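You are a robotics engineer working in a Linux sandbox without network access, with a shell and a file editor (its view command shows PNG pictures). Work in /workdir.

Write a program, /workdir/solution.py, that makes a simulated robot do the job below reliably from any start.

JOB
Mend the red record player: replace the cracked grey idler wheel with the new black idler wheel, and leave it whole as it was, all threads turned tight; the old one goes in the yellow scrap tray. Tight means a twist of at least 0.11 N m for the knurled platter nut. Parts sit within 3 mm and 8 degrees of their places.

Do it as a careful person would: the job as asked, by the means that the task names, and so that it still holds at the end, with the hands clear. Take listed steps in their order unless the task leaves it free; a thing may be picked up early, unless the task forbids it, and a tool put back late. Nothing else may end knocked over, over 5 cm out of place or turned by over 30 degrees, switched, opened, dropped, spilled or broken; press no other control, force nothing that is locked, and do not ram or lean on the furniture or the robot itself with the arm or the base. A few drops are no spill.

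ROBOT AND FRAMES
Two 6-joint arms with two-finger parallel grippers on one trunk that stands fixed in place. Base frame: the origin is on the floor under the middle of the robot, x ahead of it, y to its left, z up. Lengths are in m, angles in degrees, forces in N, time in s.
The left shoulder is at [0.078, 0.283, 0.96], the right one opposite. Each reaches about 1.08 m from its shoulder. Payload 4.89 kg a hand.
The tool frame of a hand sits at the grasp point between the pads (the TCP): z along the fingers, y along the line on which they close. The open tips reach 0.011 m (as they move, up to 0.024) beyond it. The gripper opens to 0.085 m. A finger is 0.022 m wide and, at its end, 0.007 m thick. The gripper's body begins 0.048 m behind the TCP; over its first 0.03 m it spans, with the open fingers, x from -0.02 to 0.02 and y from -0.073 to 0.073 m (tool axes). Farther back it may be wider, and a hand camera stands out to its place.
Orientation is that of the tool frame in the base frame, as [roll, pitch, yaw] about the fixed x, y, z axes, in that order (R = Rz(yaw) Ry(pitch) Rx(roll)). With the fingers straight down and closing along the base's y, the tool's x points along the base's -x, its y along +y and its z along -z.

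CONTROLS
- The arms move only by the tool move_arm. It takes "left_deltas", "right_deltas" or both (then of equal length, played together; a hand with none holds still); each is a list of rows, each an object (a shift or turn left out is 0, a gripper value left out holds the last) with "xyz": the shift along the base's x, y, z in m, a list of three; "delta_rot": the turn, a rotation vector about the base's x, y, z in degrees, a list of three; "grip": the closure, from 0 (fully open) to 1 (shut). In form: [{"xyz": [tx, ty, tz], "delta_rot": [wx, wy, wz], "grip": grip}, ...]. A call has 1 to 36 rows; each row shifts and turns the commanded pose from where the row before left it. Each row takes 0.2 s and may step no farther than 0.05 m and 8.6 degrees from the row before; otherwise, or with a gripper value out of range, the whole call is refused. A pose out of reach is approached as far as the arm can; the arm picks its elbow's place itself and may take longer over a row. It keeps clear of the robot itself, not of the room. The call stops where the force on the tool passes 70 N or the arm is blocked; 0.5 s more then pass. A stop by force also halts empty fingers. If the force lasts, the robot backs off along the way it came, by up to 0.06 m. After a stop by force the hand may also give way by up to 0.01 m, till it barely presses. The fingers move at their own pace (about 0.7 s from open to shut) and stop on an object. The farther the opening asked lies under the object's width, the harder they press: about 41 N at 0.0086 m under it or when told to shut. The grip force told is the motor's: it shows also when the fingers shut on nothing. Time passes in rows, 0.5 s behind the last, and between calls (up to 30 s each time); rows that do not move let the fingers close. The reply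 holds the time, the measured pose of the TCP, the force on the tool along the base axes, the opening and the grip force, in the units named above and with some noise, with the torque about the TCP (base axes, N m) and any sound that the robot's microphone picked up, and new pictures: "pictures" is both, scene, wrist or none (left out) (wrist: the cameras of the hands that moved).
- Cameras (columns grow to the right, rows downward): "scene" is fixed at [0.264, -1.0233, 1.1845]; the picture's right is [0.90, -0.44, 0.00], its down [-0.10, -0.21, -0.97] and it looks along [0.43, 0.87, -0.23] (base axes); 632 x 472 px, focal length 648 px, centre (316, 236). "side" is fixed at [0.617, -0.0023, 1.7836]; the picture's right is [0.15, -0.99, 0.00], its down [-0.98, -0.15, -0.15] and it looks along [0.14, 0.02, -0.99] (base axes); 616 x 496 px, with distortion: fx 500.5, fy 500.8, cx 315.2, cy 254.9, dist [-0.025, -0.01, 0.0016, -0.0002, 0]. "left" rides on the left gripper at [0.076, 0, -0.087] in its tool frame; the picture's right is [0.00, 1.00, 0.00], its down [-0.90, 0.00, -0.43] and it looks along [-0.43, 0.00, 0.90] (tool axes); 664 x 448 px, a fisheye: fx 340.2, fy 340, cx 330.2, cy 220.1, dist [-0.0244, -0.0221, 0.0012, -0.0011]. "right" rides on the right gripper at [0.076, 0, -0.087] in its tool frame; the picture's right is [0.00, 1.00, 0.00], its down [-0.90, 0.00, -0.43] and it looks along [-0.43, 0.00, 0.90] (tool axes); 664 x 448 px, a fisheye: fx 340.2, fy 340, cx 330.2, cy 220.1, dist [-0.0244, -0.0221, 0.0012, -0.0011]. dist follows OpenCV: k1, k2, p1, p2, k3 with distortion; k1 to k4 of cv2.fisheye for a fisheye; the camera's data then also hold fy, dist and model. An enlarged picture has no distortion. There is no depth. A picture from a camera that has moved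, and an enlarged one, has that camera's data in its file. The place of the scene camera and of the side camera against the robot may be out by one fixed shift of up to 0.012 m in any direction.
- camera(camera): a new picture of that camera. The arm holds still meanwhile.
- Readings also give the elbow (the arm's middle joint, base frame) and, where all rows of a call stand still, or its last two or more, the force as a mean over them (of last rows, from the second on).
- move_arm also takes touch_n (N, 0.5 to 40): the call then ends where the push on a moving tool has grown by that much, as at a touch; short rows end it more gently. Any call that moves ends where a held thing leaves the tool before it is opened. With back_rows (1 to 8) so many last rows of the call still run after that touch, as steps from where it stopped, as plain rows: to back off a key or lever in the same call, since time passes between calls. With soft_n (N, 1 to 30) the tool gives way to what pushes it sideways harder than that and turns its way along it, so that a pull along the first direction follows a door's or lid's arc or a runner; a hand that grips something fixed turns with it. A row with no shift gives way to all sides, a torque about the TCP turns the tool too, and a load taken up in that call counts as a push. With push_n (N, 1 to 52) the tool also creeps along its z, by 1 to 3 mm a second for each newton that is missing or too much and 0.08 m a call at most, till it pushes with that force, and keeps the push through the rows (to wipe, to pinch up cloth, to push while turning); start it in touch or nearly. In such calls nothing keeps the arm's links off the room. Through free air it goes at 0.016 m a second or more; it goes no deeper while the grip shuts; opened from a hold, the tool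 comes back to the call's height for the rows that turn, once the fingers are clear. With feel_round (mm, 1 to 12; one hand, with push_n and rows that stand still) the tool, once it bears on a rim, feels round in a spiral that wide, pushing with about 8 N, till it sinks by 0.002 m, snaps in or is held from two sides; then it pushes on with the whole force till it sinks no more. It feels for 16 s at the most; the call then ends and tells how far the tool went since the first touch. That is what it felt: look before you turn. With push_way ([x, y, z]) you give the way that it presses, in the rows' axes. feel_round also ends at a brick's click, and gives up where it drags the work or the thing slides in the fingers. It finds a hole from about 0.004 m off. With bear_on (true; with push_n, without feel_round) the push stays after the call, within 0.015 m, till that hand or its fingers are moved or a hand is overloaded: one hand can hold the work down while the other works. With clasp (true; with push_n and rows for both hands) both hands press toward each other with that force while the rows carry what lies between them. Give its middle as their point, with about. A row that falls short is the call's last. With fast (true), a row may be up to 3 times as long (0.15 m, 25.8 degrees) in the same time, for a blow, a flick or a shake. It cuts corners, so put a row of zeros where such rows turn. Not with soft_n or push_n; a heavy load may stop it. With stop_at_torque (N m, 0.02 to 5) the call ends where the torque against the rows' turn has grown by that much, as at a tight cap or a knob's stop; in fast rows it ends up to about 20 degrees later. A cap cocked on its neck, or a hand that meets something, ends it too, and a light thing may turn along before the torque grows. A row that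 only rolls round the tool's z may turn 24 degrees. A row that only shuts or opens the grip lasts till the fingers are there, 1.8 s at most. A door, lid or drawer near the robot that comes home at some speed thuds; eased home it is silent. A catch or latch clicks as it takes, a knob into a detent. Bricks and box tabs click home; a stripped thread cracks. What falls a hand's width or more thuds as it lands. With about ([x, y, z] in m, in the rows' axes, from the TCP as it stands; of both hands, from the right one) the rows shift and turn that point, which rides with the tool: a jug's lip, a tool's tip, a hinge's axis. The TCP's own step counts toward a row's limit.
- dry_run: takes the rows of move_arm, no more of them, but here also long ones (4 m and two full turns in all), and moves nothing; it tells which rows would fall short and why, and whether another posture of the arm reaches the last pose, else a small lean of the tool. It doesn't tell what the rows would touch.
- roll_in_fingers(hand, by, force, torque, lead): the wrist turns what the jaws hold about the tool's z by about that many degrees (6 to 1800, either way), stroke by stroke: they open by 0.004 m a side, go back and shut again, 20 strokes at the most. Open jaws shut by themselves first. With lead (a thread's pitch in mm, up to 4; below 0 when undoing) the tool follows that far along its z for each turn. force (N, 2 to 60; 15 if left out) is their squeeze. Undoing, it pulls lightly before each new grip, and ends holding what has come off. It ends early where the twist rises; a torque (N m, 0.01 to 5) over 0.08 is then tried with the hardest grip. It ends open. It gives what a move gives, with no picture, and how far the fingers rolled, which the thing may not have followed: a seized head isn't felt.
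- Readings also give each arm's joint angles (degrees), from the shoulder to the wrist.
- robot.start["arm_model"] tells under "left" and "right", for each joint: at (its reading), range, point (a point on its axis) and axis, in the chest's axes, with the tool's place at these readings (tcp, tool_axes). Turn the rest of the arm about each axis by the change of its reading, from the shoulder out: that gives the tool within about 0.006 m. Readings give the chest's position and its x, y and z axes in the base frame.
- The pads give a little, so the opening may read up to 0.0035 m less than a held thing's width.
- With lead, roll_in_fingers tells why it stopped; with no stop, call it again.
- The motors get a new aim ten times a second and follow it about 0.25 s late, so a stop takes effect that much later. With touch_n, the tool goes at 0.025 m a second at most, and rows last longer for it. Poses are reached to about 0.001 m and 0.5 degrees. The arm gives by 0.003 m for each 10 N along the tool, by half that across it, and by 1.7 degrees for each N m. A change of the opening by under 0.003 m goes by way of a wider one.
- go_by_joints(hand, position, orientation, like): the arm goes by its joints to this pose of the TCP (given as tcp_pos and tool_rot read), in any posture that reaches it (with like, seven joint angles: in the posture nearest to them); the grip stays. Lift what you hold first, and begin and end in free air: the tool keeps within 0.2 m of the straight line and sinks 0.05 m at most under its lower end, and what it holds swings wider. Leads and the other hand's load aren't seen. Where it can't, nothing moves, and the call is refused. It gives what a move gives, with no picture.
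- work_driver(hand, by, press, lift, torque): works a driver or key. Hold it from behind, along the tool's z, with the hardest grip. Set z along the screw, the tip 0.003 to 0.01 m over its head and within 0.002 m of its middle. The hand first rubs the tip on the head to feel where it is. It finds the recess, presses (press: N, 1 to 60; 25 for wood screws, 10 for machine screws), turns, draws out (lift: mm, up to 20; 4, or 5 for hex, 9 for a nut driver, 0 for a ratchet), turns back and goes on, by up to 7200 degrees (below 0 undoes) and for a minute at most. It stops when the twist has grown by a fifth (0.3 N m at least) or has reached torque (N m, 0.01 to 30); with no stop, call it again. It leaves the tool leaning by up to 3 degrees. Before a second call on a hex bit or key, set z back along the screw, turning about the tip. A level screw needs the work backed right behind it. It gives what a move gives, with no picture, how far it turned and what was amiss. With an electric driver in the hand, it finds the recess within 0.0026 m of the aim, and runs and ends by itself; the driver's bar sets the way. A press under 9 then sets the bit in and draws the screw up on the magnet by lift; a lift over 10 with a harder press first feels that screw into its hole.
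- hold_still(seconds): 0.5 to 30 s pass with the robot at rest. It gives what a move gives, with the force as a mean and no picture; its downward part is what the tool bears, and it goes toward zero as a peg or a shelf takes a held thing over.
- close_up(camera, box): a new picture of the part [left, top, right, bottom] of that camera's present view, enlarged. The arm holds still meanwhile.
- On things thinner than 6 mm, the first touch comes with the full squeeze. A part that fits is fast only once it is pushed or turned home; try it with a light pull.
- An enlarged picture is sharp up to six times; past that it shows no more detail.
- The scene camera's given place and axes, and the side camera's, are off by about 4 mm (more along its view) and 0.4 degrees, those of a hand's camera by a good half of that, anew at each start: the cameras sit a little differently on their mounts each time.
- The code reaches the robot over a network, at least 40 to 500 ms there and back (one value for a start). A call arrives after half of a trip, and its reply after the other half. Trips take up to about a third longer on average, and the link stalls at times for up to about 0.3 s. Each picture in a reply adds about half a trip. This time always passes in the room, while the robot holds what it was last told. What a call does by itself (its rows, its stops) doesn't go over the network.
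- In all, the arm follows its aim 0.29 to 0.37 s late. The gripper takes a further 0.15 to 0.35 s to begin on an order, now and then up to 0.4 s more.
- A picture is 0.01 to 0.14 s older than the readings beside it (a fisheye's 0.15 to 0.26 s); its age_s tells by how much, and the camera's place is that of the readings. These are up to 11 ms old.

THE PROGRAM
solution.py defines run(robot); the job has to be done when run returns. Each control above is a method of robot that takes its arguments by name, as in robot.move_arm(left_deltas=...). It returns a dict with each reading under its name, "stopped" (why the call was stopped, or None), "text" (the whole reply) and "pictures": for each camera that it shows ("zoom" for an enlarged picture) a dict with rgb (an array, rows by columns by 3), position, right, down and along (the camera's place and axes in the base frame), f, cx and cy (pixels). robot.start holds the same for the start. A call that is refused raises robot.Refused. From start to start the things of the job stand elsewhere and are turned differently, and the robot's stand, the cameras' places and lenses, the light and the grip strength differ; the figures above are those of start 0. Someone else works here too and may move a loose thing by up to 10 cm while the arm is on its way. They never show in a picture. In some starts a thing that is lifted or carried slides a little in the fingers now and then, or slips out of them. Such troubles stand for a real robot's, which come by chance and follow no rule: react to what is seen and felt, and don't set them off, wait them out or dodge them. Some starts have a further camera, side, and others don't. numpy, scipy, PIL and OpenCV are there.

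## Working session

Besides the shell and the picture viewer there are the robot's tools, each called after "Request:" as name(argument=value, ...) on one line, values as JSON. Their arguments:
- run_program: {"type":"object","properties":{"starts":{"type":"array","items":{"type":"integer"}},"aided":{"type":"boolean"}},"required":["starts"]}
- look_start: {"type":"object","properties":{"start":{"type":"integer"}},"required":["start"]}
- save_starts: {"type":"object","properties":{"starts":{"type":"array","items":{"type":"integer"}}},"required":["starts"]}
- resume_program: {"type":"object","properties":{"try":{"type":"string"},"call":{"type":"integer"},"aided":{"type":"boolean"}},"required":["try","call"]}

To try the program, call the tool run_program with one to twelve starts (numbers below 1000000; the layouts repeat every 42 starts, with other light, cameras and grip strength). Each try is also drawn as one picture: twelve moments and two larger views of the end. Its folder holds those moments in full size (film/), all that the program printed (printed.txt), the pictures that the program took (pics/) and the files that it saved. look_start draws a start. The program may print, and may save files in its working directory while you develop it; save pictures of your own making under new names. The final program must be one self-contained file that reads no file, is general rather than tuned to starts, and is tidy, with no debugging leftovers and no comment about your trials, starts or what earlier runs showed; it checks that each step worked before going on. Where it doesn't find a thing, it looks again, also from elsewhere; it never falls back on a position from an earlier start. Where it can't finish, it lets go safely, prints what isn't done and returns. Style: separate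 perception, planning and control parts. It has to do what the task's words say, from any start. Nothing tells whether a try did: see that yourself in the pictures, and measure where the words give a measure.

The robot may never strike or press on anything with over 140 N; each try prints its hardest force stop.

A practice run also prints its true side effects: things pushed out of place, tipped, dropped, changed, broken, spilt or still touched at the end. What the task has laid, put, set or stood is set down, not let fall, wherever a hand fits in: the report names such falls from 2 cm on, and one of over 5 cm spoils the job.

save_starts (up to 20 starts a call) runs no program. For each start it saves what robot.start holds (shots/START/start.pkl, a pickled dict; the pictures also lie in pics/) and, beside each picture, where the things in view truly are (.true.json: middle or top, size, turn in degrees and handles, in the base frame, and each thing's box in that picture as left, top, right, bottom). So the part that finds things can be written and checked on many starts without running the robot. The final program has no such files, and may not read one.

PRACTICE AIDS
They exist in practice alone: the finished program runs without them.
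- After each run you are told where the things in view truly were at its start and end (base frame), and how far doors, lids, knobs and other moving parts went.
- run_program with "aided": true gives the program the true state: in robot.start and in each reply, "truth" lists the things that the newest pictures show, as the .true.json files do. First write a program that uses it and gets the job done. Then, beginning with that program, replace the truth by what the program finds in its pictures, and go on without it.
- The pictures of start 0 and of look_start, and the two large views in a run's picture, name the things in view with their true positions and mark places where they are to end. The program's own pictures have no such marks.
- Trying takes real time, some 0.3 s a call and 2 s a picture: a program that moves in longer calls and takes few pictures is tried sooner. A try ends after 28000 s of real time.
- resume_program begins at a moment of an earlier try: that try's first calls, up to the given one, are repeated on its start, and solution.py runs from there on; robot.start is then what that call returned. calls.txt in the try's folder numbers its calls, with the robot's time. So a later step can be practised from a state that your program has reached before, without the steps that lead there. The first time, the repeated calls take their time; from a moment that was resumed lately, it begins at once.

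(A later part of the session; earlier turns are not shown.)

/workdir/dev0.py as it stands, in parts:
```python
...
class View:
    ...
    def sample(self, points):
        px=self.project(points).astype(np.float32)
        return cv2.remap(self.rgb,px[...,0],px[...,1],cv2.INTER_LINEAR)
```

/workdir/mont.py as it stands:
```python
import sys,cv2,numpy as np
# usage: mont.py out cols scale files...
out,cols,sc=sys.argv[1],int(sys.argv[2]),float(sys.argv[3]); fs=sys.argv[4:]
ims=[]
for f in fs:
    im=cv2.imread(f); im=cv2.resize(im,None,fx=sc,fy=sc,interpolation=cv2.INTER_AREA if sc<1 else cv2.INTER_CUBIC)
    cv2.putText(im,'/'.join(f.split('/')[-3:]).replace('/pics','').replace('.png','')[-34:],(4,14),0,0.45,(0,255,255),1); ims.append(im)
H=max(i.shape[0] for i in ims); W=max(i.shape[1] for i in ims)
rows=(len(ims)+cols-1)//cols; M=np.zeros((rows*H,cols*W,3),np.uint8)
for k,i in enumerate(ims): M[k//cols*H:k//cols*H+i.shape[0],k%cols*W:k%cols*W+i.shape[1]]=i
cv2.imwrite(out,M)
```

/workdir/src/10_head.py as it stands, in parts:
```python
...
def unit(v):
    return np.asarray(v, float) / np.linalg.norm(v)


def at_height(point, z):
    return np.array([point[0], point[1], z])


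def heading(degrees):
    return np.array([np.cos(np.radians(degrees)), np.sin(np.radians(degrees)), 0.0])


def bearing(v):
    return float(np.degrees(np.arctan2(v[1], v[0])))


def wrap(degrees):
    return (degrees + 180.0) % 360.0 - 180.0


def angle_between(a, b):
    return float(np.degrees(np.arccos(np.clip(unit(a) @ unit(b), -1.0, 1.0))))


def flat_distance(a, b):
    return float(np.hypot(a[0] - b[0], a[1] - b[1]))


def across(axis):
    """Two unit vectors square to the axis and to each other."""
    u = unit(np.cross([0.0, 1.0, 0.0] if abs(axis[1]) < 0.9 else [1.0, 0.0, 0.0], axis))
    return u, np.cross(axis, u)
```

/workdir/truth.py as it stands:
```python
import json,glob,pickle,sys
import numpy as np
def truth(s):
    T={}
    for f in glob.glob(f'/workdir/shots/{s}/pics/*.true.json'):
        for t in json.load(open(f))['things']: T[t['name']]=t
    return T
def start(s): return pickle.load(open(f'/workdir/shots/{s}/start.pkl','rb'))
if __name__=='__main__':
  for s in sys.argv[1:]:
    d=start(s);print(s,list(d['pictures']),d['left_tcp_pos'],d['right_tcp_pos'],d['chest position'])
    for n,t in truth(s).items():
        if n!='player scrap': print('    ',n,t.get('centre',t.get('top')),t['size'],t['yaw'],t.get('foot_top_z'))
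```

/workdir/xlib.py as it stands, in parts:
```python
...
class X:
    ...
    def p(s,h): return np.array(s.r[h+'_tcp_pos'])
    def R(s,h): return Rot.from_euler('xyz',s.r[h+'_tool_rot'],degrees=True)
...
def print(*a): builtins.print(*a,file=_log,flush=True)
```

View /workdir/m.png

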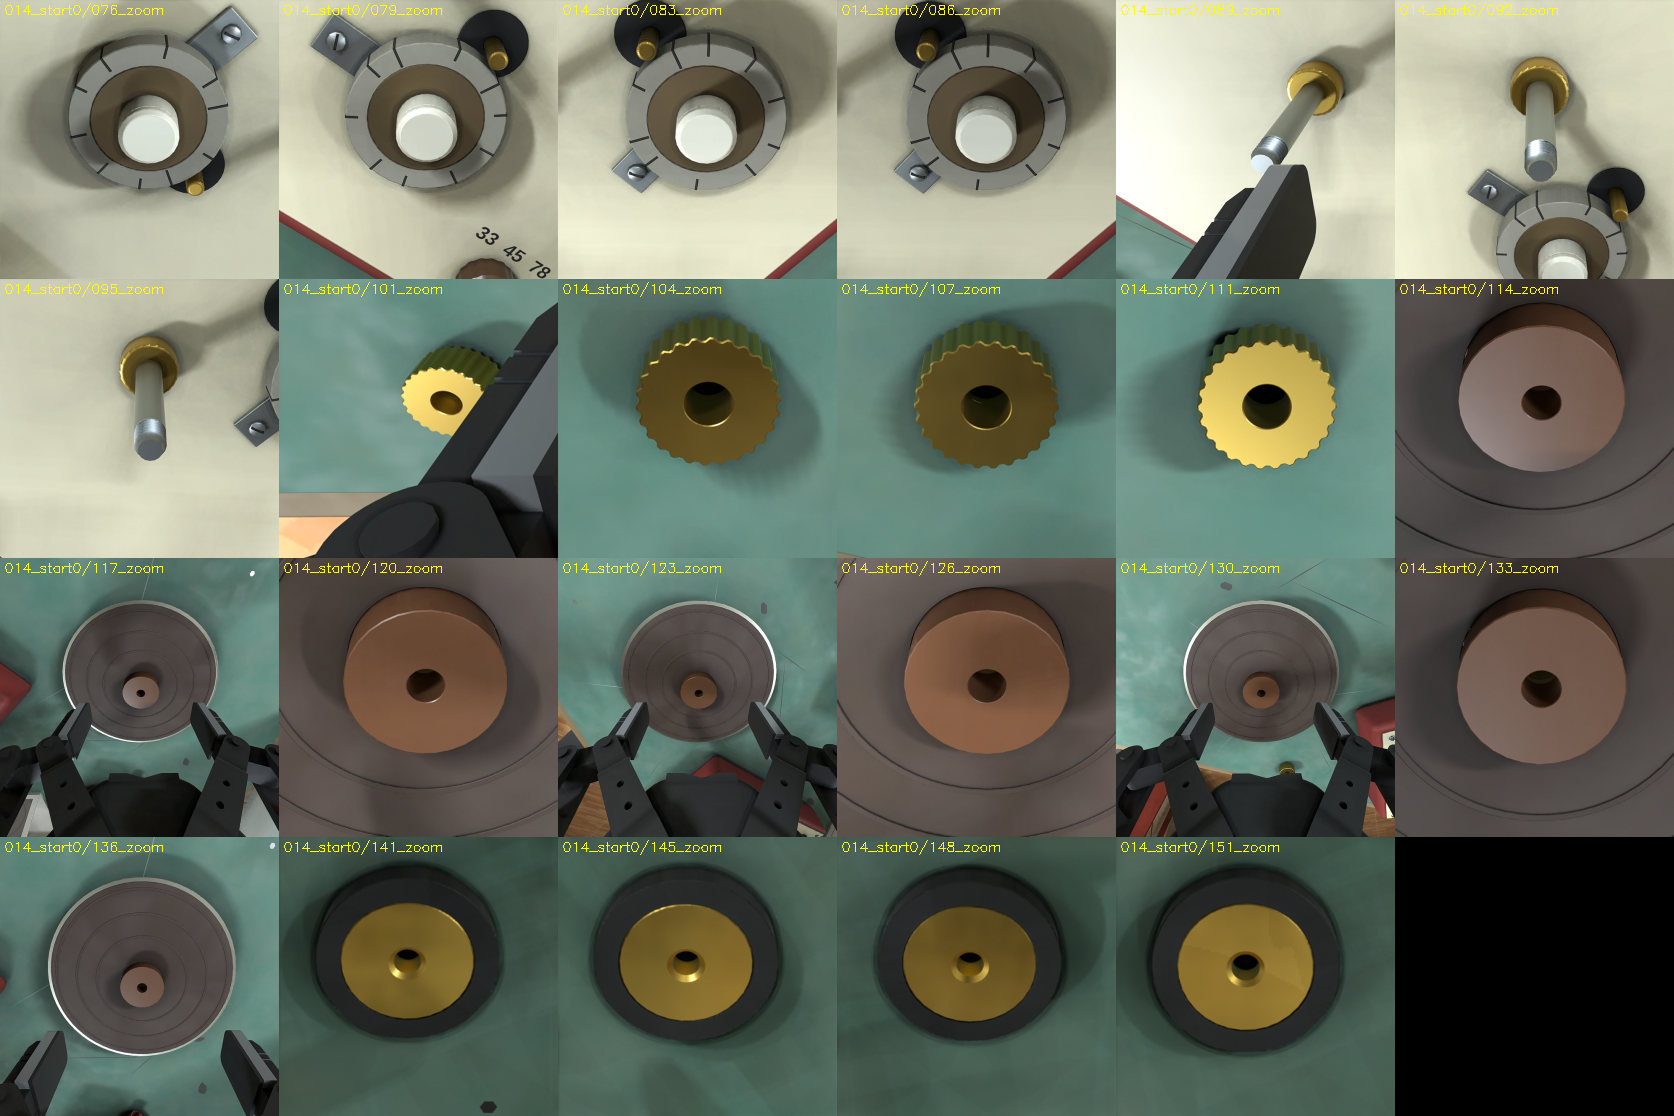

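```bash
cd /workdir; grep -i -E "short|stopp" runs/014_start0/log.txt | cut -c1-330 | head -3; cat > dev1.py <<'E'
exec(open('dev0.py').read())
import pickle
np.set_printoptions(precision=4,suppress=True,linewidth=200)
S=pickle.load(open('runs/014_start0/shots.pkl','rb'))
def edges(view,c,r,reach,arc=None,n=90):
    a=np.radians(np.arange(n)*360/n)
    d=np.stack([np.cos(a),np.sin(a),0*a],-1)
    if arc is not None:
        tow=unit(at_height(view.position-c,0)); k=(d@tow); d=d[k>0.3] if arc=='near' else d[k<0.1]
    s=np.linspace(-reach,reach,61)
    P=c+d[:,None]*(r+s)[None,:,None]
    im=view.sample(P).astype(np.float32)**0.8
    im=cv2.GaussianBlur(im,(7,1),1.2)
    g=np.linalg.norm(np.gradient(im,axis=1),axis=2)
    k=np.argmax(g*np.exp(-(s/reach)**2),axis=1)
    return unit_rows(P[np.arange(len(d)),k]-view.position)
def unit_rows(v): return v/np.linalg.norm(v,axis=1,keepdims=True)
R0={'cap':[(.0155,.791,None),(.0075,.802,'far'),(.008,.792,'near'),(.0217,.791,'far')],
    'spindle':[(.009,.786,'near'),(.003,.830,'far')],
    'nut':[(.0045,.743,None),(.0126,.743,None)],
    'hub':[(.0045,.767,None),(.0185,.767,None)],
    'platter':[(.082,.753,None)],
    'wheel':[(.0155,.739,None),(.0217,.739,'far'),(.0044,.739,None)]}
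def ba(names,use,it=5):
    shots=[S[i] for i in use if S[i]['name'] in names]
    x=[0.]*6; idx={}
    for n in names:
        P=[s for s in shots if s['name']==n][0]['P']; idx[n]=len(x); x+=list(P[:2])
        for r,z,a in R0[n]: x+=[r,z]
    x=np.array(x); x0=x.copy()
    def cam(s,x):
        v=View(s['pic']); Rt=Rotation.from_euler('xyz',s['rot'],degrees=True)
        D=Rotation.from_rotvec(Rt.apply(x[3:6])); v.position=v.position+Rt.apply(x[:3]); v.axes=D.as_matrix()@v.axes
        return v
    for reach in (0.004,0.003,0.002,0.001,0.0007,0.0005):
        obs=[]
        for s in shots:
            v=cam(s,x); i=idx[s['name']]
            for j,(r,z,a) in enumerate(R0[s['name']]):
                rays=edges(v,np.array([x[i],x[i+1],x[i+3+2*j]]),x[i+2+2*j],reach,a)
                obs.append((s,i,j,rays@v.axes))
        def f(x,split=False):
            out=[]; vs={id(s):cam(s,x) for s in shots}
            for s,i,j,rc in obs:
                v=vs[id(s)]; d=rc@v.axes.T; p=v.position+d*((x[i+3+2*j]-v.position[2])/d[:,2])[:,None]
                out.append(np.hypot(p[:,0]-x[i],p[:,1]-x[i+1])-x[i+2+2*j])
            if split: return out
            pr=(x-x0)*(0.02 if reach<0.0025 else 0.02); 
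            if reach>0.0025: pr[6:]=(x-x0)[6:]*3
            pr[2]=0; k=idx[names[0]]+3; pr[k]=(x[k]-x0[k])*50
            return np.concatenate(out+[pr])
        x=least_squares(f,x,loss='cauchy',f_scale=reach/5,x_scale=0.001).x
    print('cam',x[:3]*1000,np.degrees(x[3:6]))
    for n in names: i=idx[n]; print(n,x[i:i+2],x[i+2:i+2+2*len(R0[n])].reshape(-1,2).tolist().__repr__() and np.round(x[i+2:i+2+2*len(R0[n])],5))
    print([ (s['name'][0]+str(j),round(float(np.median(np.abs(o)))*1000,2)) for (s,i,j,_),o in zip(obs,f(x,True))])
use=[i for i in range(len(S)) if i not in(4,7)]
ba(['nut','cap','spindle','hub','platter'],use)
ba(['nut'],use); ba(['hub'],use);ba(['cap'],use)
ba(['wheel'],use)
E
python3 dev1.py
```

```text
go[0.795 0.163 0.857] t 316.1 [0.7947, 0.161, 0.8577] [-179.9, -0.1, -4.8] F [-0.2, -0.2, -0.8] T [0.0, 0.03, 0.01] gap 0.0851 0.0  left hand out of reach, approached as far as the arm can: row 12 (row 12: joint 6 at its end (1 is at the shoulder); short by 0.001 m and 7.0 degrees)
go[0.795 0.163 0.907] t 318.8 [0.7942, 0.1598, 0.8578] [-179.4, -0.3, -5.2] F [0.3, -0.4, 0.8] T [0.02, 0.01, 0.02] gap 0.0851 0.0  left hand out of reach, approached as far as the arm can: row 1 (row 1: joint 6 at its end (1 is at the shoulder); short by 0.002 m and 8.0 degrees)
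go[0.798 0.222 0.86 ] t 321.4 [0.7942, 0.1597, 0.8577] [-179.4, -0.3, -5.2] F [-0.3, 0.3, 1.0] T [0.01, 0.02, 0.05] gap 0.0851 0.1  left hand out of reach, approached as far as the arm can: row 1 (row 1: joint 6 at its end (1 is at the shoulder); short by 0.004 m and 8.0 degrees)
cam [-4.1561 -4.751   0.4952] [-0.2124  0.5348 -1.9163]
nut [0.6596 0.3986] [0.0043 0.743  0.0121 0.7431]
cap [0.7936 0.1623] [0.0156 0.791  0.0077 0.8004 0.0077 0.792  0.0211 0.791 ]
spindle [0.7963 0.2208] [0.0083 0.7854 0.0035 0.8283]
hub [0.8002 0.499 ] [0.0043 0.7666 0.0182 0.7665]
platter [0.8001 0.4989] [0.0794 0.7545]
[('c0', 0.08), ('c1', 0.03), ('c2', 0.02), ('c3', 0.09), ('c0', 0.1), ('c1', 0.04), ('c2', 0.08), ('c3', 0.11), ('c0', 0.08), ('c1', 0.03), ('c2', 0.04), ('c3', 0.07), ('c0', 0.07), ('c1', 0.03), ('c2', 0.05), ('c3', 0.05), ('s0', 0.08), ('s1', 0.08), ('s0', 0.1), ('s1', 0.09), ('n0', 0.08), ('n1', 0.16), ('n0', 0.08), ('n1', 0.15), ('n0', 0.09), ('n1', 0.2), ('h0', 0.06), ('h1', 0.05), ('p0', 0.09), ('h0', 0.07), ('h1', 0.08), ('p0', 0.11), ('h0', 0.1), ('h1', 0.06), ('p0', 0.12), ('h0', 0.04), ('h1', 0.1), ('p0', 0.24)]
cam [ 2.4305 -1.1625 -4.9947] [ 0.2007 -0.6386 -0.0097]
nut [0.6597 0.3985] [0.0045 0.743  0.0127 0.743 ]
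[('n0', 0.04), ('n1', 0.13), ('n0', 0.03), ('n1', 0.15), ('n0', 0.07), ('n1', 0.23)]
cam [-0.8247 -2.7271 -2.7152] [-0.0885 -0.0277 -0.4593]
hub [0.8001 0.4989] [0.0044 0.767  0.0188 0.7669]
[('h0', 0.05), ('h1', 0.04), ('h0', 0.05), ('h1', 0.04), ('h0', 0.06), ('h1', 0.06), ('h0', 0.04), ('h1', 0.05)]
cam [-73.6391  -0.8648 152.93  ] [0.2849 0.2439 0.0447]
cap [0.7937 0.1619] [0.0001 0.791  0.0002 0.7883 0.0001 0.7914 0.0001 0.791 ]
[('c0', 0.01), ('c1', 0.05), ('c2', 0.0), ('c3', 0.01), ('c0', 0.0), ('c1', 0.03), ('c2', 0.0), ('c3', 0.0), ('c0', 0.01), ('c1', 0.09), ('c2', 0.01), ('c3', 0.01), ('c0', 0.01), ('c1', 0.03), ('c2', 0.01), ('c3', 0.01)]
cam [-5.529   2.0847  2.3261] [-0.0566  0.7773 -0.1175]
wheel [ 0.94   -0.2224] [0.0155 0.739  0.0215 0.7388 0.0032 0.7382]
[('w0', 0.04), ('w1', 0.15), ('w2', 0.05), ('w0', 0.17), ('w1', 0.17), ('w2', 0.22), ('w0', 0.07), ('w1', 0.05), ('w2', 0.03), ('w0', 0.05), ('w1', 0.05), ('w2', 0.02)]
```

```bash
cd /workdir; python3 - <<'E'
s=open('dev1.py').read()
s=s.replace("out.append(np.hypot(p[:,0]-x[i],p[:,1]-x[i+1])-x[i+2+2*j])","out.append((np.hypot(p[:,0]-x[i],p[:,1]-x[i+1])-x[i+2+2*j])*0.14/np.linalg.norm(p-v.position,axis=1))")
s=s.replace("pr=(x-x0)*(0.02 if reach<0.0025 else 0.02); ","pr=(x-x0)*0.3; pr[3:6]*=0.5")
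s=s.replace("if reach>0.0025: pr[6:]=(x-x0)[6:]*3","if reach>0.0015: pr[6:]=(x-x0)[6:]*100\n            for n in names: pr[idx[n]:idx[n]+2]=0")
s=s.replace("return np.concatenate(out+[pr])","o=np.concatenate(out); c=reach/5; o=np.sign(o)*c*np.sqrt(np.log1p((o/c)**2)); return np.concatenate([o,pr])")
s=s.replace("loss='cauchy',f_scale=reach/5,","")
s=s.replace("pr[2]=0; ","")
s=s.replace("ba(['nut'],use); ba(['hub'],use);ba(['cap'],use)","ba(['nut'],use)")
open('dev1.py','w').write(s)
E
python3 dev1.py | grep -v '^\[('
cat > dev2.py <<'E'
exec(open('dev1.py').read().split("use=[")[0])
def polar(i,c,rmax,cam):
    s=S[i]; v=View(s['pic']); Rt=Rotation.from_euler('xyz',s['rot'],degrees=True)
    D=Rotation.from_rotvec(Rt.apply(np.radians(cam[3:6]))); v.position=v.position+Rt.apply(np.array(cam[:3])/1000); v.axes=D.as_matrix()@v.axes
    a=np.radians(np.arange(360)); r=np.arange(0,rmax,rmax/440)
    return v.sample(np.array(c)+np.stack([np.cos(a),np.sin(a),0*a],-1)[:,None]*r[None,:,None])
E
```

```text
cam [-1.106  -2.4131 -2.1861] [-0.242   0.0102  0.0185]
nut [0.6596 0.3986] [0.0044 0.743  0.0124 0.7431]
cap [0.7936 0.1623] [0.016  0.7911 0.0079 0.8005 0.0079 0.7919 0.0215 0.7913]
spindle [0.7964 0.2209] [0.0086 0.7859 0.0035 0.8289]
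hub [0.8001 0.499 ] [0.0044 0.7668 0.0187 0.7667]
platter [0.8008 0.4975] [0.0825 0.7533]
cam [-1.3807 -1.4793 -1.3275] [ 0.0587 -0.0437  0.0233]
nut [0.6597 0.3986] [0.0044 0.743  0.0123 0.743 ]
cam [-1.7077  2.1811 -0.1983] [-0.0677 -0.0123 -0.04  ]
wheel [ 0.94   -0.2223] [0.0159 0.739  0.0219 0.7393 0.0043 0.7399]
```

```bash
cd /workdir; python3 - <<'E'
exec(open('dev0.py').read())
import json
def load(f):
    d=json.load(open(f+'.json')); d['rgb']=cv2.imread(f+'.png')[...,::-1]; return View(d)
ex,ey=heading(-48),heading(42); S=np.array([0.7964,0.2209,0])
ims=[]
for f,z in(('runs/008_start0/pics/069_left',0.776),('runs/005_start0/pics/002_left',0.776),('runs/005_start0/pics/002_left',0.828)):
    v=load(f); v.position=v.position+np.array([0.0012,-0.002,0.002])
    us=np.arange(-0.12,0.19,0.0005); ws=np.arange(0.13,-0.13,-0.0005)
    P=S+[0,0,z]+us[None,:,None]*ex+ws[:,None,None]*ey
    im=v.sample(P).copy()
    for u in np.arange(-0.1,0.19,0.02): c=int(round((u+0.12)/0.0005)); im[::4,c]=(0,0,255); cv2.putText(im,'%d'%round(u*1000),(c-10,12),0,0.35,(255,0,0),1)
    for w in np.arange(-0.12,0.13,0.02): c=int(round((0.13-w)/0.0005)); im[c,::4]=(0,0,255); cv2.putText(im,'%d'%round(w*1000),(0,c),0,0.35,(255,0,0),1)
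    ims.append(im)
cv2.imwrite('m.png',np.hstack(ims)[...,::-1])
E
```

```text
(no output)
```

View /workdir/m.png

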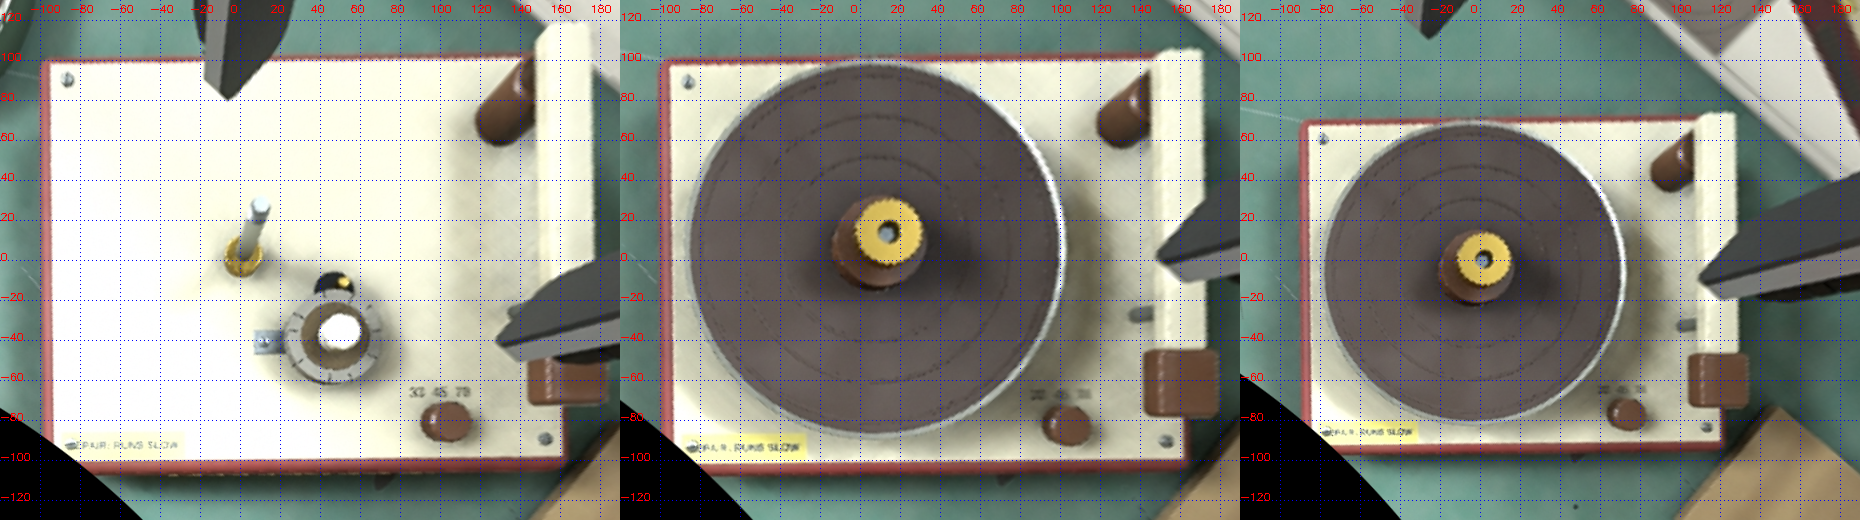

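```bash
cd /workdir; python3 - <<'E'
from truth import *
from scipy.spatial.transform import Rotation
np.set_printoptions(precision=3,suppress=True,linewidth=200)
A=[]
for s in range(32):
    d=start(s)
    for h in('left','right'):
        p=d['pictures'][h]; R=Rotation.from_euler('xyz',d[h+'_tool_rot'],degrees=True)
        A.append(np.r_[R.inv().apply(p['position']-d[h+'_tcp_pos'])*1000,R.inv().apply(p['along']),p['f'],p['cx'],p['cy'],p['rgb'].shape[:2],p.get('model')=='fisheye',np.abs(np.array(d[h+'_tool_rot']))])
A=np.array(A); print(A.min(0));print(A.max(0)); print(A.std(0))
T=[truth(s)['knurled platter nut']['centre'] for s in range(32)]; print(np.sort([np.hypot(t[0]-.06,t[1]-.42) for t in T])[-6:])
E
python3 mont.py m.png 6 0.45 $(for s in 1 2 3 5 7 9 10 12 13 19 23 28; do echo shots/$s/pics/000_left.png shots/$s/pics/000_right.png; done)
```

```text
[ 74.     -1.4   -87.2    -0.432  -0.002   0.902 340.2   330.2   220.1   448.    664.      1.    179.9     0.    180.   ]
[ 77.1     1.6   -86.2    -0.429   0.002   0.903 340.2   330.2   220.1   448.    664.      1.    180.      0.    180.   ]
[0.778 0.77  0.263 0.001 0.001 0.    0.    0.    0.    0.    0.    0.    0.021 0.    0.   ]
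[0.861 0.862 0.864 0.867 0.874 0.893]
```

View /workdir/m.png

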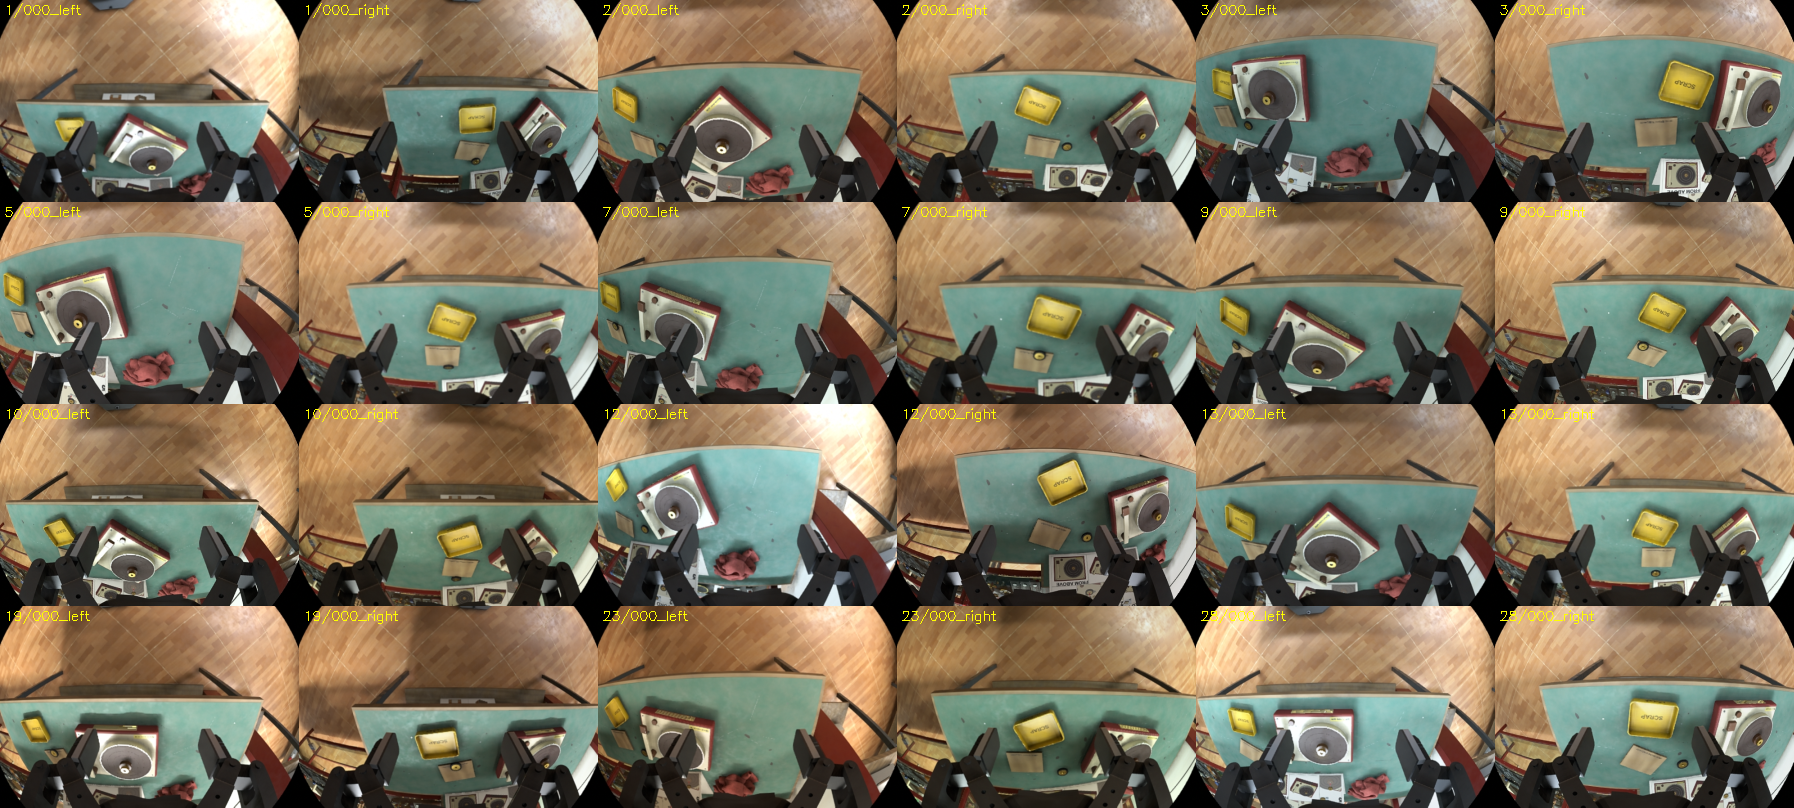

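```bash
cd /workdir; cat > src/20_things.py <<'E'

# =============================================================================
# The things: sizes in metres, heights above the bench
# =============================================================================

@dataclass(frozen=True)
class Ring:
    """A circular edge of a part. side tells which half of it a camera sees well."""
    radius: float
    depth: float = 0.0
    side: str = 'all'


@dataclass(frozen=True)
class Part:
    name: str
    radius: float
    height: float
    width: float    # between the pads
    bite: float     # how far below its top the fingertips go
    seat: float     # height of its top when it is mounted
    entry: float    # how far above its seat it meets the pin or spindle
    rings: tuple


WHEEL_RINGS = (Ring(0.0159), Ring(0.0044), Ring(0.0218, 0.0003, 'far'))
NUT = Part('platter nut', 0.013, 0.013, 0.0255, 0.0100, 0.105, 0.008,
           (Ring(0.0124), Ring(0.0044)))
PLATTER = Part('platter', 0.085, 0.037, 0.0376, 0.0115, 0.091, 0.045,
               (Ring(0.01875), Ring(0.0044)))
CAP = Part('idler cap', 0.008, 0.010, 0.016, 0.0078, 0.072, 0.007,
           (Ring(0.0079, 0.0013, 'far'), Ring(0.0079, 0.0100, 'near')))
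OLD_WHEEL = Part('grey idler wheel', 0.022, 0.009, 0.044, 0.0080, 0.061, 0.017, WHEEL_RINGS)
NEW_WHEEL = replace(OLD_WHEEL, name='black idler wheel')

PLATTER_MAT = Ring(0.0825, 0.0137)
THREAD_PITCH = 0.00125
NOMINAL_BENCH_HEIGHT = 0.73
BOARD_HEIGHT = 0.009
TRAY_HALF, TRAY_HEIGHT, TRAY_FLOOR = np.array([0.065, 0.055]), 0.028, 0.004

# The player, in axes along its edges that start at the spindle.
DECK_HEIGHT = 0.046
DECK_CENTRE, DECK_HALF = np.array([0.0325, 0.0]), np.array([0.1285, 0.100])
IDLER_PIN = np.array([0.042, -0.042])
PLAYER_BLOCKS = (  # centre, half sizes, rounding, top
    ((0.032, 0.0), (0.135, 0.108), 0.0, DECK_HEIGHT),   # case
    ((0.126, 0.005), (0.016, 0.082), 0.0, 0.100),       # tone arm
    ((0.098, -0.082), (0.0, 0.0), 0.012, 0.058),        # speed knob
    ((0.047, -0.0165), (0.0, 0.0), 0.003, 0.063),       # motor shaft
    ((0.042, -0.042), (0.0, 0.0), 0.003, 0.068),        # idler pin
    ((0.0, 0.0), (0.0, 0.0), 0.009, 0.056),             # spindle collar
    ((0.0, 0.0), (0.0, 0.0), 0.004, 0.100),             # spindle
)


@dataclass
class Pose:
    """Where a round part is: the middle of its top face and that face's normal."""
    top: np.ndarray
    axis: np.ndarray = field(default_factory=UP.copy)

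    @property
    def tilt(self):
        return angle_between(self.axis, UP)

    def shifted(self, by):
        return Pose(self.top + by, self.axis)


@dataclass
class Frame:
    """A pose of the tool."""
    position: np.ndarray
    rotation: Rotation

    def shifted(self, by):
        return Frame(self.position + by, self.rotation)

    def to_base(self, pose):
        return Pose(self.position + self.rotation.apply(pose.top), self.rotation.apply(pose.axis))

    def to_tool(self, pose):
        back = self.rotation.inv()
        return Pose(back.apply(pose.top - self.position), back.apply(pose.axis))


@dataclass
class Layout:
    """Axes on the bench: those of the player or of the tray."""
    origin: np.ndarray
    yaw: float

    def point(self, local, z=0.0):
        local = np.asarray(local, float)
        flat = local[..., :1] * heading(self.yaw) + local[..., 1:] * heading(self.yaw + 90)
        return at_height(self.origin, z) + flat

    def local(self, points):
        offset = np.asarray(points)[..., :2] - self.origin[:2]
        return offset @ np.array([heading(self.yaw)[:2], heading(self.yaw + 90)[:2]]).T

E
cat > src/30_perception.py <<'E'

# =============================================================================
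# Perception
# =============================================================================

class View:
    """A picture with its camera. trim corrects the camera's place and axes, in its own axes."""

    def __init__(self, picture, trim=np.zeros(6)):
        self.picture = picture
        self.rgb = np.ascontiguousarray(picture['rgb'])
        told = Rotation.from_matrix(np.array([picture[k] for k in ('right', 'down', 'along')], float).T)
        self.position = np.array(picture['position'], float) + told.apply(trim[:3])
        self.axes = (told * Rotation.from_rotvec(trim[3:])).as_matrix()
        self.focal = np.array([picture['f'], picture.get('fy', picture['f'])], float)
        self.centre = np.array([picture['cx'], picture['cy']], float)
        self.fisheye = picture['dist'] if picture.get('model') == 'fisheye' else None

    def project_local(self, local):
        xy, z = local[..., :2], local[..., 2:]
        if self.fisheye is None:
            flat, ahead = xy / np.maximum(z, 1e-6), z > 0
        else:
            r = np.linalg.norm(xy, axis=-1, keepdims=True) + 1e-12
            angle = np.arctan2(r, z)
            flat = xy / r * angle * np.polyval([*self.fisheye[::-1], 1.0], angle ** 2)
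            ahead = angle < 0.97
        return np.where(ahead, flat * self.focal + self.centre, -1e4)

    def project(self, points):
        return self.project_local((np.asarray(points, float) - self.position) @ self.axes)

    def shows(self, points):
        pixels = self.project(points)
        return np.all((pixels >= 1) & (pixels <= np.array(self.rgb.shape[1::-1]) - 2), axis=-1)

    def sample(self, points):
        """The colours at a two-dimensional array of points; black outside the picture."""
        pixels = self.project(points).astype(np.float32)
        return cv2.remap(self.rgb.astype(np.float32), pixels[..., 0], pixels[..., 1], cv2.INTER_LINEAR)

    def pixel_size(self, point):
        return float(np.linalg.norm(point - self.position) / self.focal[0])


def plane_grid(centre, axis, half, step):
    u, v = across(axis)
    ticks = np.arange(-round(half / step), round(half / step) + 1) * step
    return centre + ticks[None, :, None] * u + ticks[:, None, None] * v


def ring_directions(view, pose, ring, count):
    """Outward directions along the stretch of a ring that the camera sees."""
    u, v = across(pose.axis)
    angles = np.linspace(0, 2 * np.pi, count, endpoint=False)[:, None]
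    out = np.cos(angles) * u + np.sin(angles) * v
    to_camera = view.position - pose.top
    facing = out @ unit(to_camera - (to_camera @ pose.axis) * pose.axis + 1e-9 * u)
    return out[{'all': facing > -2, 'near': facing > 0.3, 'far': facing < 0.1}[ring.side]]


def ring_map(view, rings, pose, half, step):
    """How well the rings match the picture's edges, for each place around a pose."""
    grid = plane_grid(pose.top, pose.axis, half + max(r.radius for r in rings) + 2 * step, step)
    basis = np.array(across(pose.axis)).T
    blur = max(1.0, 0.7 * view.pixel_size(pose.top) / step)
    total, weight, fields = 0.0, 0.0, {}
    for ring in rings:
        if ring.depth not in fields:
            points = grid - ring.depth * pose.axis
            image = cv2.GaussianBlur(np.sqrt(view.sample(points) + 4.0), (0, 0), blur)
            gx, gy = (cv2.Sobel(image, cv2.CV_32F, *order) / 8 for order in ((1, 0), (0, 1)))
            inside = cv2.erode(view.shows(points).astype(np.uint8), np.ones((7, 7), np.uint8))
            scale = inside / ((gx * gx + gy * gy).sum(2) + (0.25 / blur) ** 2)
            fields[ring.depth] = ((gx * gx - gy * gy).sum(2) * scale, (2 * gx * gy).sum(2) * scale)
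        out = ring_directions(view, pose, ring, 720) @ basis
        size = int(np.ceil(ring.radius / step)) + 1
        cells = tuple(np.round(out[:, ::-1] * ring.radius / step).astype(int).T + size)
        share = np.sqrt(ring.radius)
        for layer, wanted in zip(fields[ring.depth], (out[:, 0] ** 2 - out[:, 1] ** 2, 2 * out[:, 0] * out[:, 1])):
            kernel = np.zeros((2 * size + 1,) * 2, np.float32)
            np.add.at(kernel, cells, wanted * share)
            total = total + cv2.filter2D(layer.astype(np.float32), -1, kernel, borderType=cv2.BORDER_CONSTANT)
        weight += share * len(out)
    keep = round(half / step)
    window = (slice(len(grid) // 2 - keep, len(grid) // 2 + keep + 1),) * 2
    return total[window] / weight, grid[window]


def ring_peaks(view, rings, pose, half, step, count=1):
    """The best matches around a pose, as (score, pose)."""
    score, grid = ring_map(view, rings, pose, half, step)
    peaks = []
    for _ in range(count):
        cell = np.unravel_index(np.argmax(score), score.shape)
        peaks.append((float(score[cell]), Pose(grid[cell], pose.axis)))
        score[np.linalg.norm(grid - grid[cell], axis=-1) < rings[0].radius] = -1
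    return peaks


def ring_edges(view, pose, ring, span):
    """The edge next to a ring, all round: rays in the camera's axes, offsets and contrasts."""
    out = ring_directions(view, pose, ring, 96)
    offsets = np.linspace(-span, span, 41)
    points = pose.top - ring.depth * pose.axis + out[:, None] * (ring.radius + offsets)[None, :, None]
    spacing = offsets[1] - offsets[0]
    blur = max(0.00012, view.pixel_size(pose.top))
    image = cv2.GaussianBlur(view.sample(points) ** 0.8, (0, 1), blur / spacing, borderType=cv2.BORDER_REPLICATE)
    slope = np.linalg.norm(np.gradient(image, axis=1), axis=2) * blur / spacing
    best = np.argmax(slope * np.exp(-0.7 * (offsets / span) ** 2), axis=1)
    rows = np.arange(len(out))
    edge = points[rows, best]
    shown = view.shows(edge)
    rays = (edge - view.position) @ view.axes
    return rays[shown], offsets[best][shown], slope[rows, best][shown]


def ring_support(view, rings, pose):
    """The share of the rings along which an edge is seen where the pose puts it."""
    slack = max(0.0003, 1.2 * view.pixel_size(pose.top))
    found = expected = 0.0
    for ring in rings:
        _, offsets, contrast = ring_edges(view, pose, ring, 4 * slack)
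        found += np.sqrt(ring.radius) * np.sum((np.abs(offsets) <= slack) & (contrast > 0.8))
        expected += np.sqrt(ring.radius) * len(ring_directions(view, pose, ring, 96))
    return found / expected


def edge_misfits(view, pose, ring, rays, span):
    """Softened distances of edge points from a ring, scaled so that a ring counts as one reading."""
    centre = pose.top - ring.depth * pose.axis
    rays = rays @ view.axes.T
    hits = view.position + rays * ((centre - view.position) @ pose.axis / (rays @ pose.axis))[:, None]
    soft = max(span / 4, view.pixel_size(centre))
    misses = (np.linalg.norm(hits - centre, axis=1) - ring.radius) / soft
    return np.sign(misses) * np.sqrt(np.log1p(misses ** 2)) * soft / max(0.0003, 2 * view.pixel_size(centre))


def fit_pose(pictures, trim, rings, start, rise=0.0, tilt=0.0, calibrate=False):
    """Fit a part's pose to its edges in the pictures; gives the pose, its support and the trim.

    rise (m) and tilt (degrees) are how far the start may be off along and against its
    axis. With calibrate, the camera's trim is fitted as well.
    """
    u, v = across(start.axis)
    spread = np.array([0.005, 0.005, rise, *[np.radians(tilt)] * 2, *[0.0025] * 3, *[0.004] * 3])
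    spread[5:] *= calibrate
    free = spread > 0

    def unpack(x):
        p = np.zeros(len(spread))
        p[free] = x * spread[free]
        pose = Pose(start.top + p[0] * u + p[1] * v + p[2] * start.axis, unit(start.axis + p[3] * u + p[4] * v))
        return pose, trim + p[5:]

    x = np.zeros(free.sum())
    fixed_views = [View(picture, trim) for picture in pictures]

    def views_with(new_trim):
        return [View(picture, new_trim) for picture in pictures] if calibrate else fixed_views

    for span in (0.002, 0.0012, 0.0008, 0.0008):
        pose, new_trim = unpack(x)
        edges = []
        for index, view in enumerate(views_with(new_trim)):
            for ring in rings:
                rays, _, contrast = ring_edges(view, pose, ring, max(span, 2.5 * view.pixel_size(pose.top)))
                edges.append((index, ring, rays[contrast > 0.8]))

        def misfits(y):
            pose, new_trim = unpack(y)
            views = views_with(new_trim)
            return np.concatenate([y, *(edge_misfits(views[i], pose, ring, rays, span) for i, ring, rays in edges)])

        x = least_squares(misfits, x, diff_step=1e-4, max_nfev=25).x
    pose, new_trim = unpack(x)
    return pose, min(ring_support(view, rings, pose) for view in views_with(new_trim)), new_trim


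def calibrate_camera(pictures, trim, part, start, rise, tilt):
    """Fit a part's pose and the camera's trim to pictures taken with the hand turned several ways."""
    sighted = [ring_peaks(View(picture, trim), part.rings, start, 0.012, 0.0004)[0][1] for picture in pictures]
    rays = [View(picture, trim).axes.T @ (pose.top - View(picture, trim).position)
            for picture, pose in zip(pictures, sighted)]

    def misses(x):
        top = start.top + [x[0], x[1], 0.0]
        views = [View(picture, trim + np.append(x[2:], np.zeros(3))) for picture in pictures]
        return np.concatenate([0.1 * x[2:], *(np.cross(unit(view.axes @ ray), top - view.position)
                                             for view, ray in zip(views, rays))])

    x = least_squares(misses, np.zeros(5), x_scale=0.001).x
    return fit_pose(pictures, trim + np.append(x[2:], np.zeros(3)), part.rings,
                    start.shifted([x[0], x[1], 0.0]), rise, tilt, calibrate=True)


def band_colour(view, pose, inner, outer, depth=0.0):
    out = ring_directions(view, pose, Ring(outer), 48)
    points = pose.top - depth * pose.axis + out[:, None] * np.linspace(inner, outer, 4)[None, :, None]
    return np.median(view.sample(points).reshape(-1, 3), axis=0) + 1.0


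def has_colours_of(part, view, pose):
    if part is PLATTER:
        mat = band_colour(view, pose, 0.024, 0.030, PLATTER_MAT.depth)
        return mat[1] < 1.12 * mat[0] and mat.max() < 1.6 * mat.min()
    if part is CAP:
        face = band_colour(view, pose, 0.001, 0.006)
        return face.max() < 1.4 * face.min()
    face = band_colour(view, pose, 0.006, 0.011)
    if part is NUT:
        return face[2] < 0.7 * face[0] or face[0] > 240
    tyre = band_colour(view, pose, 0.0172, 0.0205)
    if part is NEW_WHEEL:
        return tyre[:2].sum() < 0.75 * face[:2].sum() and (face[2] < 0.7 * face[0] or face[0] > 240)
    return tyre[1:].sum() > 0.95 * face[1:].sum() and face[2] < 0.95 * face[0] and tyre[1] < 1.15 * tyre[0]


def follow_part(picture, trim, part, expected, half=0.012, rise=0.0, tilt=0.0):
    """The pose of a part that is near where it is expected in an enlarged picture, or None."""
    view = View(picture, trim)
    _, start = ring_peaks(view, part.rings, expected, half, 0.0003)[0]
    pose, support, _ = fit_pose([picture], trim, part.rings, start, rise, tilt)
    return pose if support > 0.55 and has_colours_of(part, view, pose) else None


def recognise_part(picture, trim, part, guesses):
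    """The best fitting pose of a part, starting from guesses that may be tilted wrongly, or None."""
    view = View(picture, trim)
    starts = [ring_peaks(view, part.rings, guess, 0.010, 0.0005)[0] for guess in guesses]
    fits = [fit_pose([picture], trim, part.rings, start, 0.004, 8.0)
            for _, start in sorted(starts, key=lambda peak: -peak[0])[:3]]
    fits = [(support, pose) for pose, support, _ in fits if support > 0.55 and has_colours_of(part, view, pose)]
    return max(fits, key=lambda fit: fit[0])[1] if fits else None


def spot_candidates(view, part, heights):
    """Places in a wide picture where a part may lie with its top at one of these heights, best first."""
    rings = (PLATTER_MAT, part.rings[0]) if part is PLATTER else part.rings
    found = []
    for z in heights:
        ahead = view.position + view.axes[:, 2] * (z - view.position[2]) / view.axes[2, 2]
        half = min(0.32, 1.1 * (view.position[2] - z))
        step = 0.0015 if part is PLATTER else 0.001
        found += [(score, pose) for score, pose in ring_peaks(view, rings, Pose(ahead), half, step, 12)
                  if score > 0.2 and has_colours_of(part, view, pose)]
    kept = []
    for _, pose in sorted(found, key=lambda peak: -peak[0]):
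        if all(np.linalg.norm(view.project(pose.top) - view.project(other.top)) > 8 for other in kept):
            kept.append(pose)
    return kept


def find_player_yaw(view, spindle, level):
    """The turn at which the pale deck's outline, set against its dark case, fits best."""
    along = np.linspace(-0.95, 0.95, 40)
    outline = np.concatenate([np.stack([along, np.full(40, s)], 1)[:, ::order] for s in (-1, 1) for order in (1, -1)])
    outward = np.where(np.abs(outline) == 1, outline, 0.0)
    edge = DECK_CENTRE + outline * DECK_HALF
    yaws = np.arange(-180.0, 180.0)
    inner, outer = (view.sample(np.array([Layout(spindle, yaw).point(edge + gap * outward, level + DECK_HEIGHT)
                                          for yaw in yaws])) + 10.0 for gap in (-0.005, 0.004))
    pale = inner[..., 1] < 1.15 * inner[..., 0]
    score = (np.clip(np.log(inner[..., 1] / outer[..., 1]), 0.0, 0.6) * pale).mean(1)
    return float(yaws[np.argmax(score)])


def find_tray(view, level):
    """The tray's middle and turn, from its yellow outline, or None."""
    step, z = 0.002, level + TRAY_HEIGHT / 2
    grid = plane_grid(at_height(view.position + [0.1, 0.0, 0.0], z), UP, 0.4, step)
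    red, green, blue = np.moveaxis(view.sample(grid) + 1.0, -1, 0)
    yellow = ((np.minimum(red, green) - blue) / np.maximum(red, green) > 0.42) & (green > 0.62 * red)
    yellow = cv2.morphologyEx(yellow.astype(np.uint8), cv2.MORPH_CLOSE, np.ones((3, 3), np.uint8))
    for contour in sorted(cv2.findContours(yellow, cv2.RETR_EXTERNAL, cv2.CHAIN_APPROX_SIMPLE)[0],
                          key=lambda c: -cv2.contourArea(cv2.convexHull(c)))[:3]:
        corners = cv2.boxPoints(cv2.minAreaRect(contour)) * step @ np.array(across(UP)) + grid[0, 0]
        centre = corners.mean(0)
        parallax = (centre - view.position) / (view.position[2] - z) * TRAY_HEIGHT * [1, 1, 0]
        sides = [corners[1] - corners[0], corners[2] - corners[1]]
        sizes = [np.linalg.norm(side) - abs(parallax @ unit(side + 1e-9)) for side in sides]
        if np.all(np.abs(np.sort(sizes)[::-1] - 2 * TRAY_HALF) < 0.014):
            return Layout(centre, bearing(sides[int(np.argmax(sizes))]))
    return None


def bare_bench(view, points):
    """Which points of a grid on the bench are seen to be its bare green mat."""
    red, green, _ = np.moveaxis(cv2.blur(view.rgb, (3, 3)).astype(np.float32) + 3.0, -1, 0)
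    greenness = np.log(green / red)[green > 30]
    if np.sum(greenness > 0.1) < 500:
        return np.zeros(points.shape[:2], bool)
    limit = np.median(greenness[greenness > 0.1]) * 0.45
    red, green, _ = np.moveaxis(view.sample(points) + 3.0, -1, 0)
    return (np.log(green / red) > limit) & (green > 30)

E
cat > t_coarse.py <<'E'
import time
for f in('10_head','20_things','30_perception'): exec(open(f'/workdir/src/{f}.py').read())
from truth import truth,start
np.set_printoptions(precision=1,suppress=True,linewidth=200)
ims=[]
xs=np.arange(1.25,0.5,-0.004); ys=np.arange(0.8,-0.6,-0.004)
G=np.stack(list(np.meshgrid(xs,ys,indexing='ij'))+[np.full((len(xs),len(ys)),0.73)],-1)
for s in range(32):
    d=start(s);T=truth(s); L=View(d['pictures']['left']);R=View(d['pictures']['right']); t0=time.time()
    c=spot_candidates(L,PLATTER,[0.821]); n=np.array(T['knurled platter nut']['centre'])
    o=[s,'pl',[round(flat_distance(p.top,n)*1000) for p in c][:4]]
    o+=['yaw',wrap(find_player_yaw(L,c[0].top,0.73)-T['red record player']['yaw']) if c else None]
    c=spot_candidates(R,NEW_WHEEL,[0.739,0.748]); o+=['wh',[round(flat_distance(p.top,T['black idler wheel']['centre'])*1000) for p in c][:4]]
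    t=find_tray(R,0.73); tt=T.get('yellow scrap tray')
    o+=['tray',t and tt and (round(flat_distance(t.origin,tt['centre'])*1000),round((t.yaw-tt['yaw']+90)%180-90)),round(time.time()-t0,1)]
    print(*o)
    ims.append((bare_bench(L,G)*120+bare_bench(R,G)*120).astype(np.uint8))
ims+=[ims[0]*0]*4
cv2.imwrite('m.png',cv2.resize(np.vstack([np.hstack(ims[i*6:i*6+6]) for i in range(6)]),None,fx=0.7,fy=0.7,interpolation=cv2.INTER_AREA))
E
python3 t_coarse.py
```

```text
0 pl [7, 214] yaw 2.0 wh [13] tray (3, 0) 1.6
1 pl [13, 259] yaw 2.0 wh [4, 393] tray None 1.6
2 pl [6] yaw 0.0 wh [15, 412, 246, 308] tray (4, 0) 1.7
3 pl [5, 320] yaw 0.0 wh [214] tray (4, 0) 1.6
4 pl [4, 192, 79] yaw 0.0 wh [2] tray (2, 0) 1.7
5 pl [3] yaw 0.0 wh [410] tray (2, 0) 1.8
6 pl [5, 94, 154] yaw 0.0 wh [10, 292, 345] tray (2, 0) 1.6
7 pl [2] yaw 0.0 wh [2] tray (7, 0) 1.7
8 pl [8, 84] yaw 1.0 wh [4, 201] tray (3, -2) 1.7
9 pl [9] yaw 0.0 wh [2] tray (7, 0) 1.8
10 pl [1, 154, 229] yaw 1.0 wh [] tray (7, 0) 1.7
11 pl [7, 182] yaw 2.0 wh [1, 39] tray (6, -1) 1.9
12 pl [6, 181] yaw 0.0 wh [4] tray (5, -1) 2.1
13 pl [6, 472] yaw 0.0 wh [311, 383, 345, 366] tray (3, 0) 2.0
14 pl [3, 171, 392] yaw 1.0 wh [7, 264, 286] tray (1, 0) 2.1
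15 pl [4, 321, 340] yaw 1.0 wh [4, 45, 371] tray (5, 0) 2.0
16 pl [4, 152] yaw 0.0 wh [12, 369, 149, 295] tray (4, 0) 1.8
17 pl [3, 89, 163] yaw -1.0 wh [8, 164, 350] tray (8, 0) 1.7
18 pl [7, 163, 429] yaw 0.0 wh [22, 299] tray (5, 0) 1.9
19 pl [1] yaw 1.0 wh [10, 303] tray (10, 0) 1.7
20 pl [3, 119] yaw 0.0 wh [6] tray (2, 0) 1.6
21 pl [2, 82, 165] yaw 0.0 wh [5] tray (2, 0) 1.5
22 pl [11, 161, 370, 171] yaw -1.0 wh [7, 146] tray (2, 0) 1.7
23 pl [6, 112] yaw 0.0 wh [6, 441] tray None 1.9
24 pl [7] yaw 0.0 wh [13] tray (2, 0) 1.6
25 pl [2, 297] yaw 0.0 wh [4, 248, 333] tray (4, -1) 1.5
26 pl [6, 121] yaw 1.0 wh [11, 254] tray (6, 0) 1.6
27 pl [4, 444, 162] yaw -2.0 wh [] tray (5, 0) 1.6
28 pl [3, 280, 163] yaw 0.0 wh [25, 204] tray (1, -1) 1.8
29 pl [5, 429] yaw 0.0 wh [4, 349, 203] tray (4, 1) 1.5
30 pl [1, 83, 123] yaw 0.0 wh [5] tray (2, 0) 1.7
31 pl [4, 216, 161, 229] yaw -1.0 wh [4] tray (3, -1) 1.6
```

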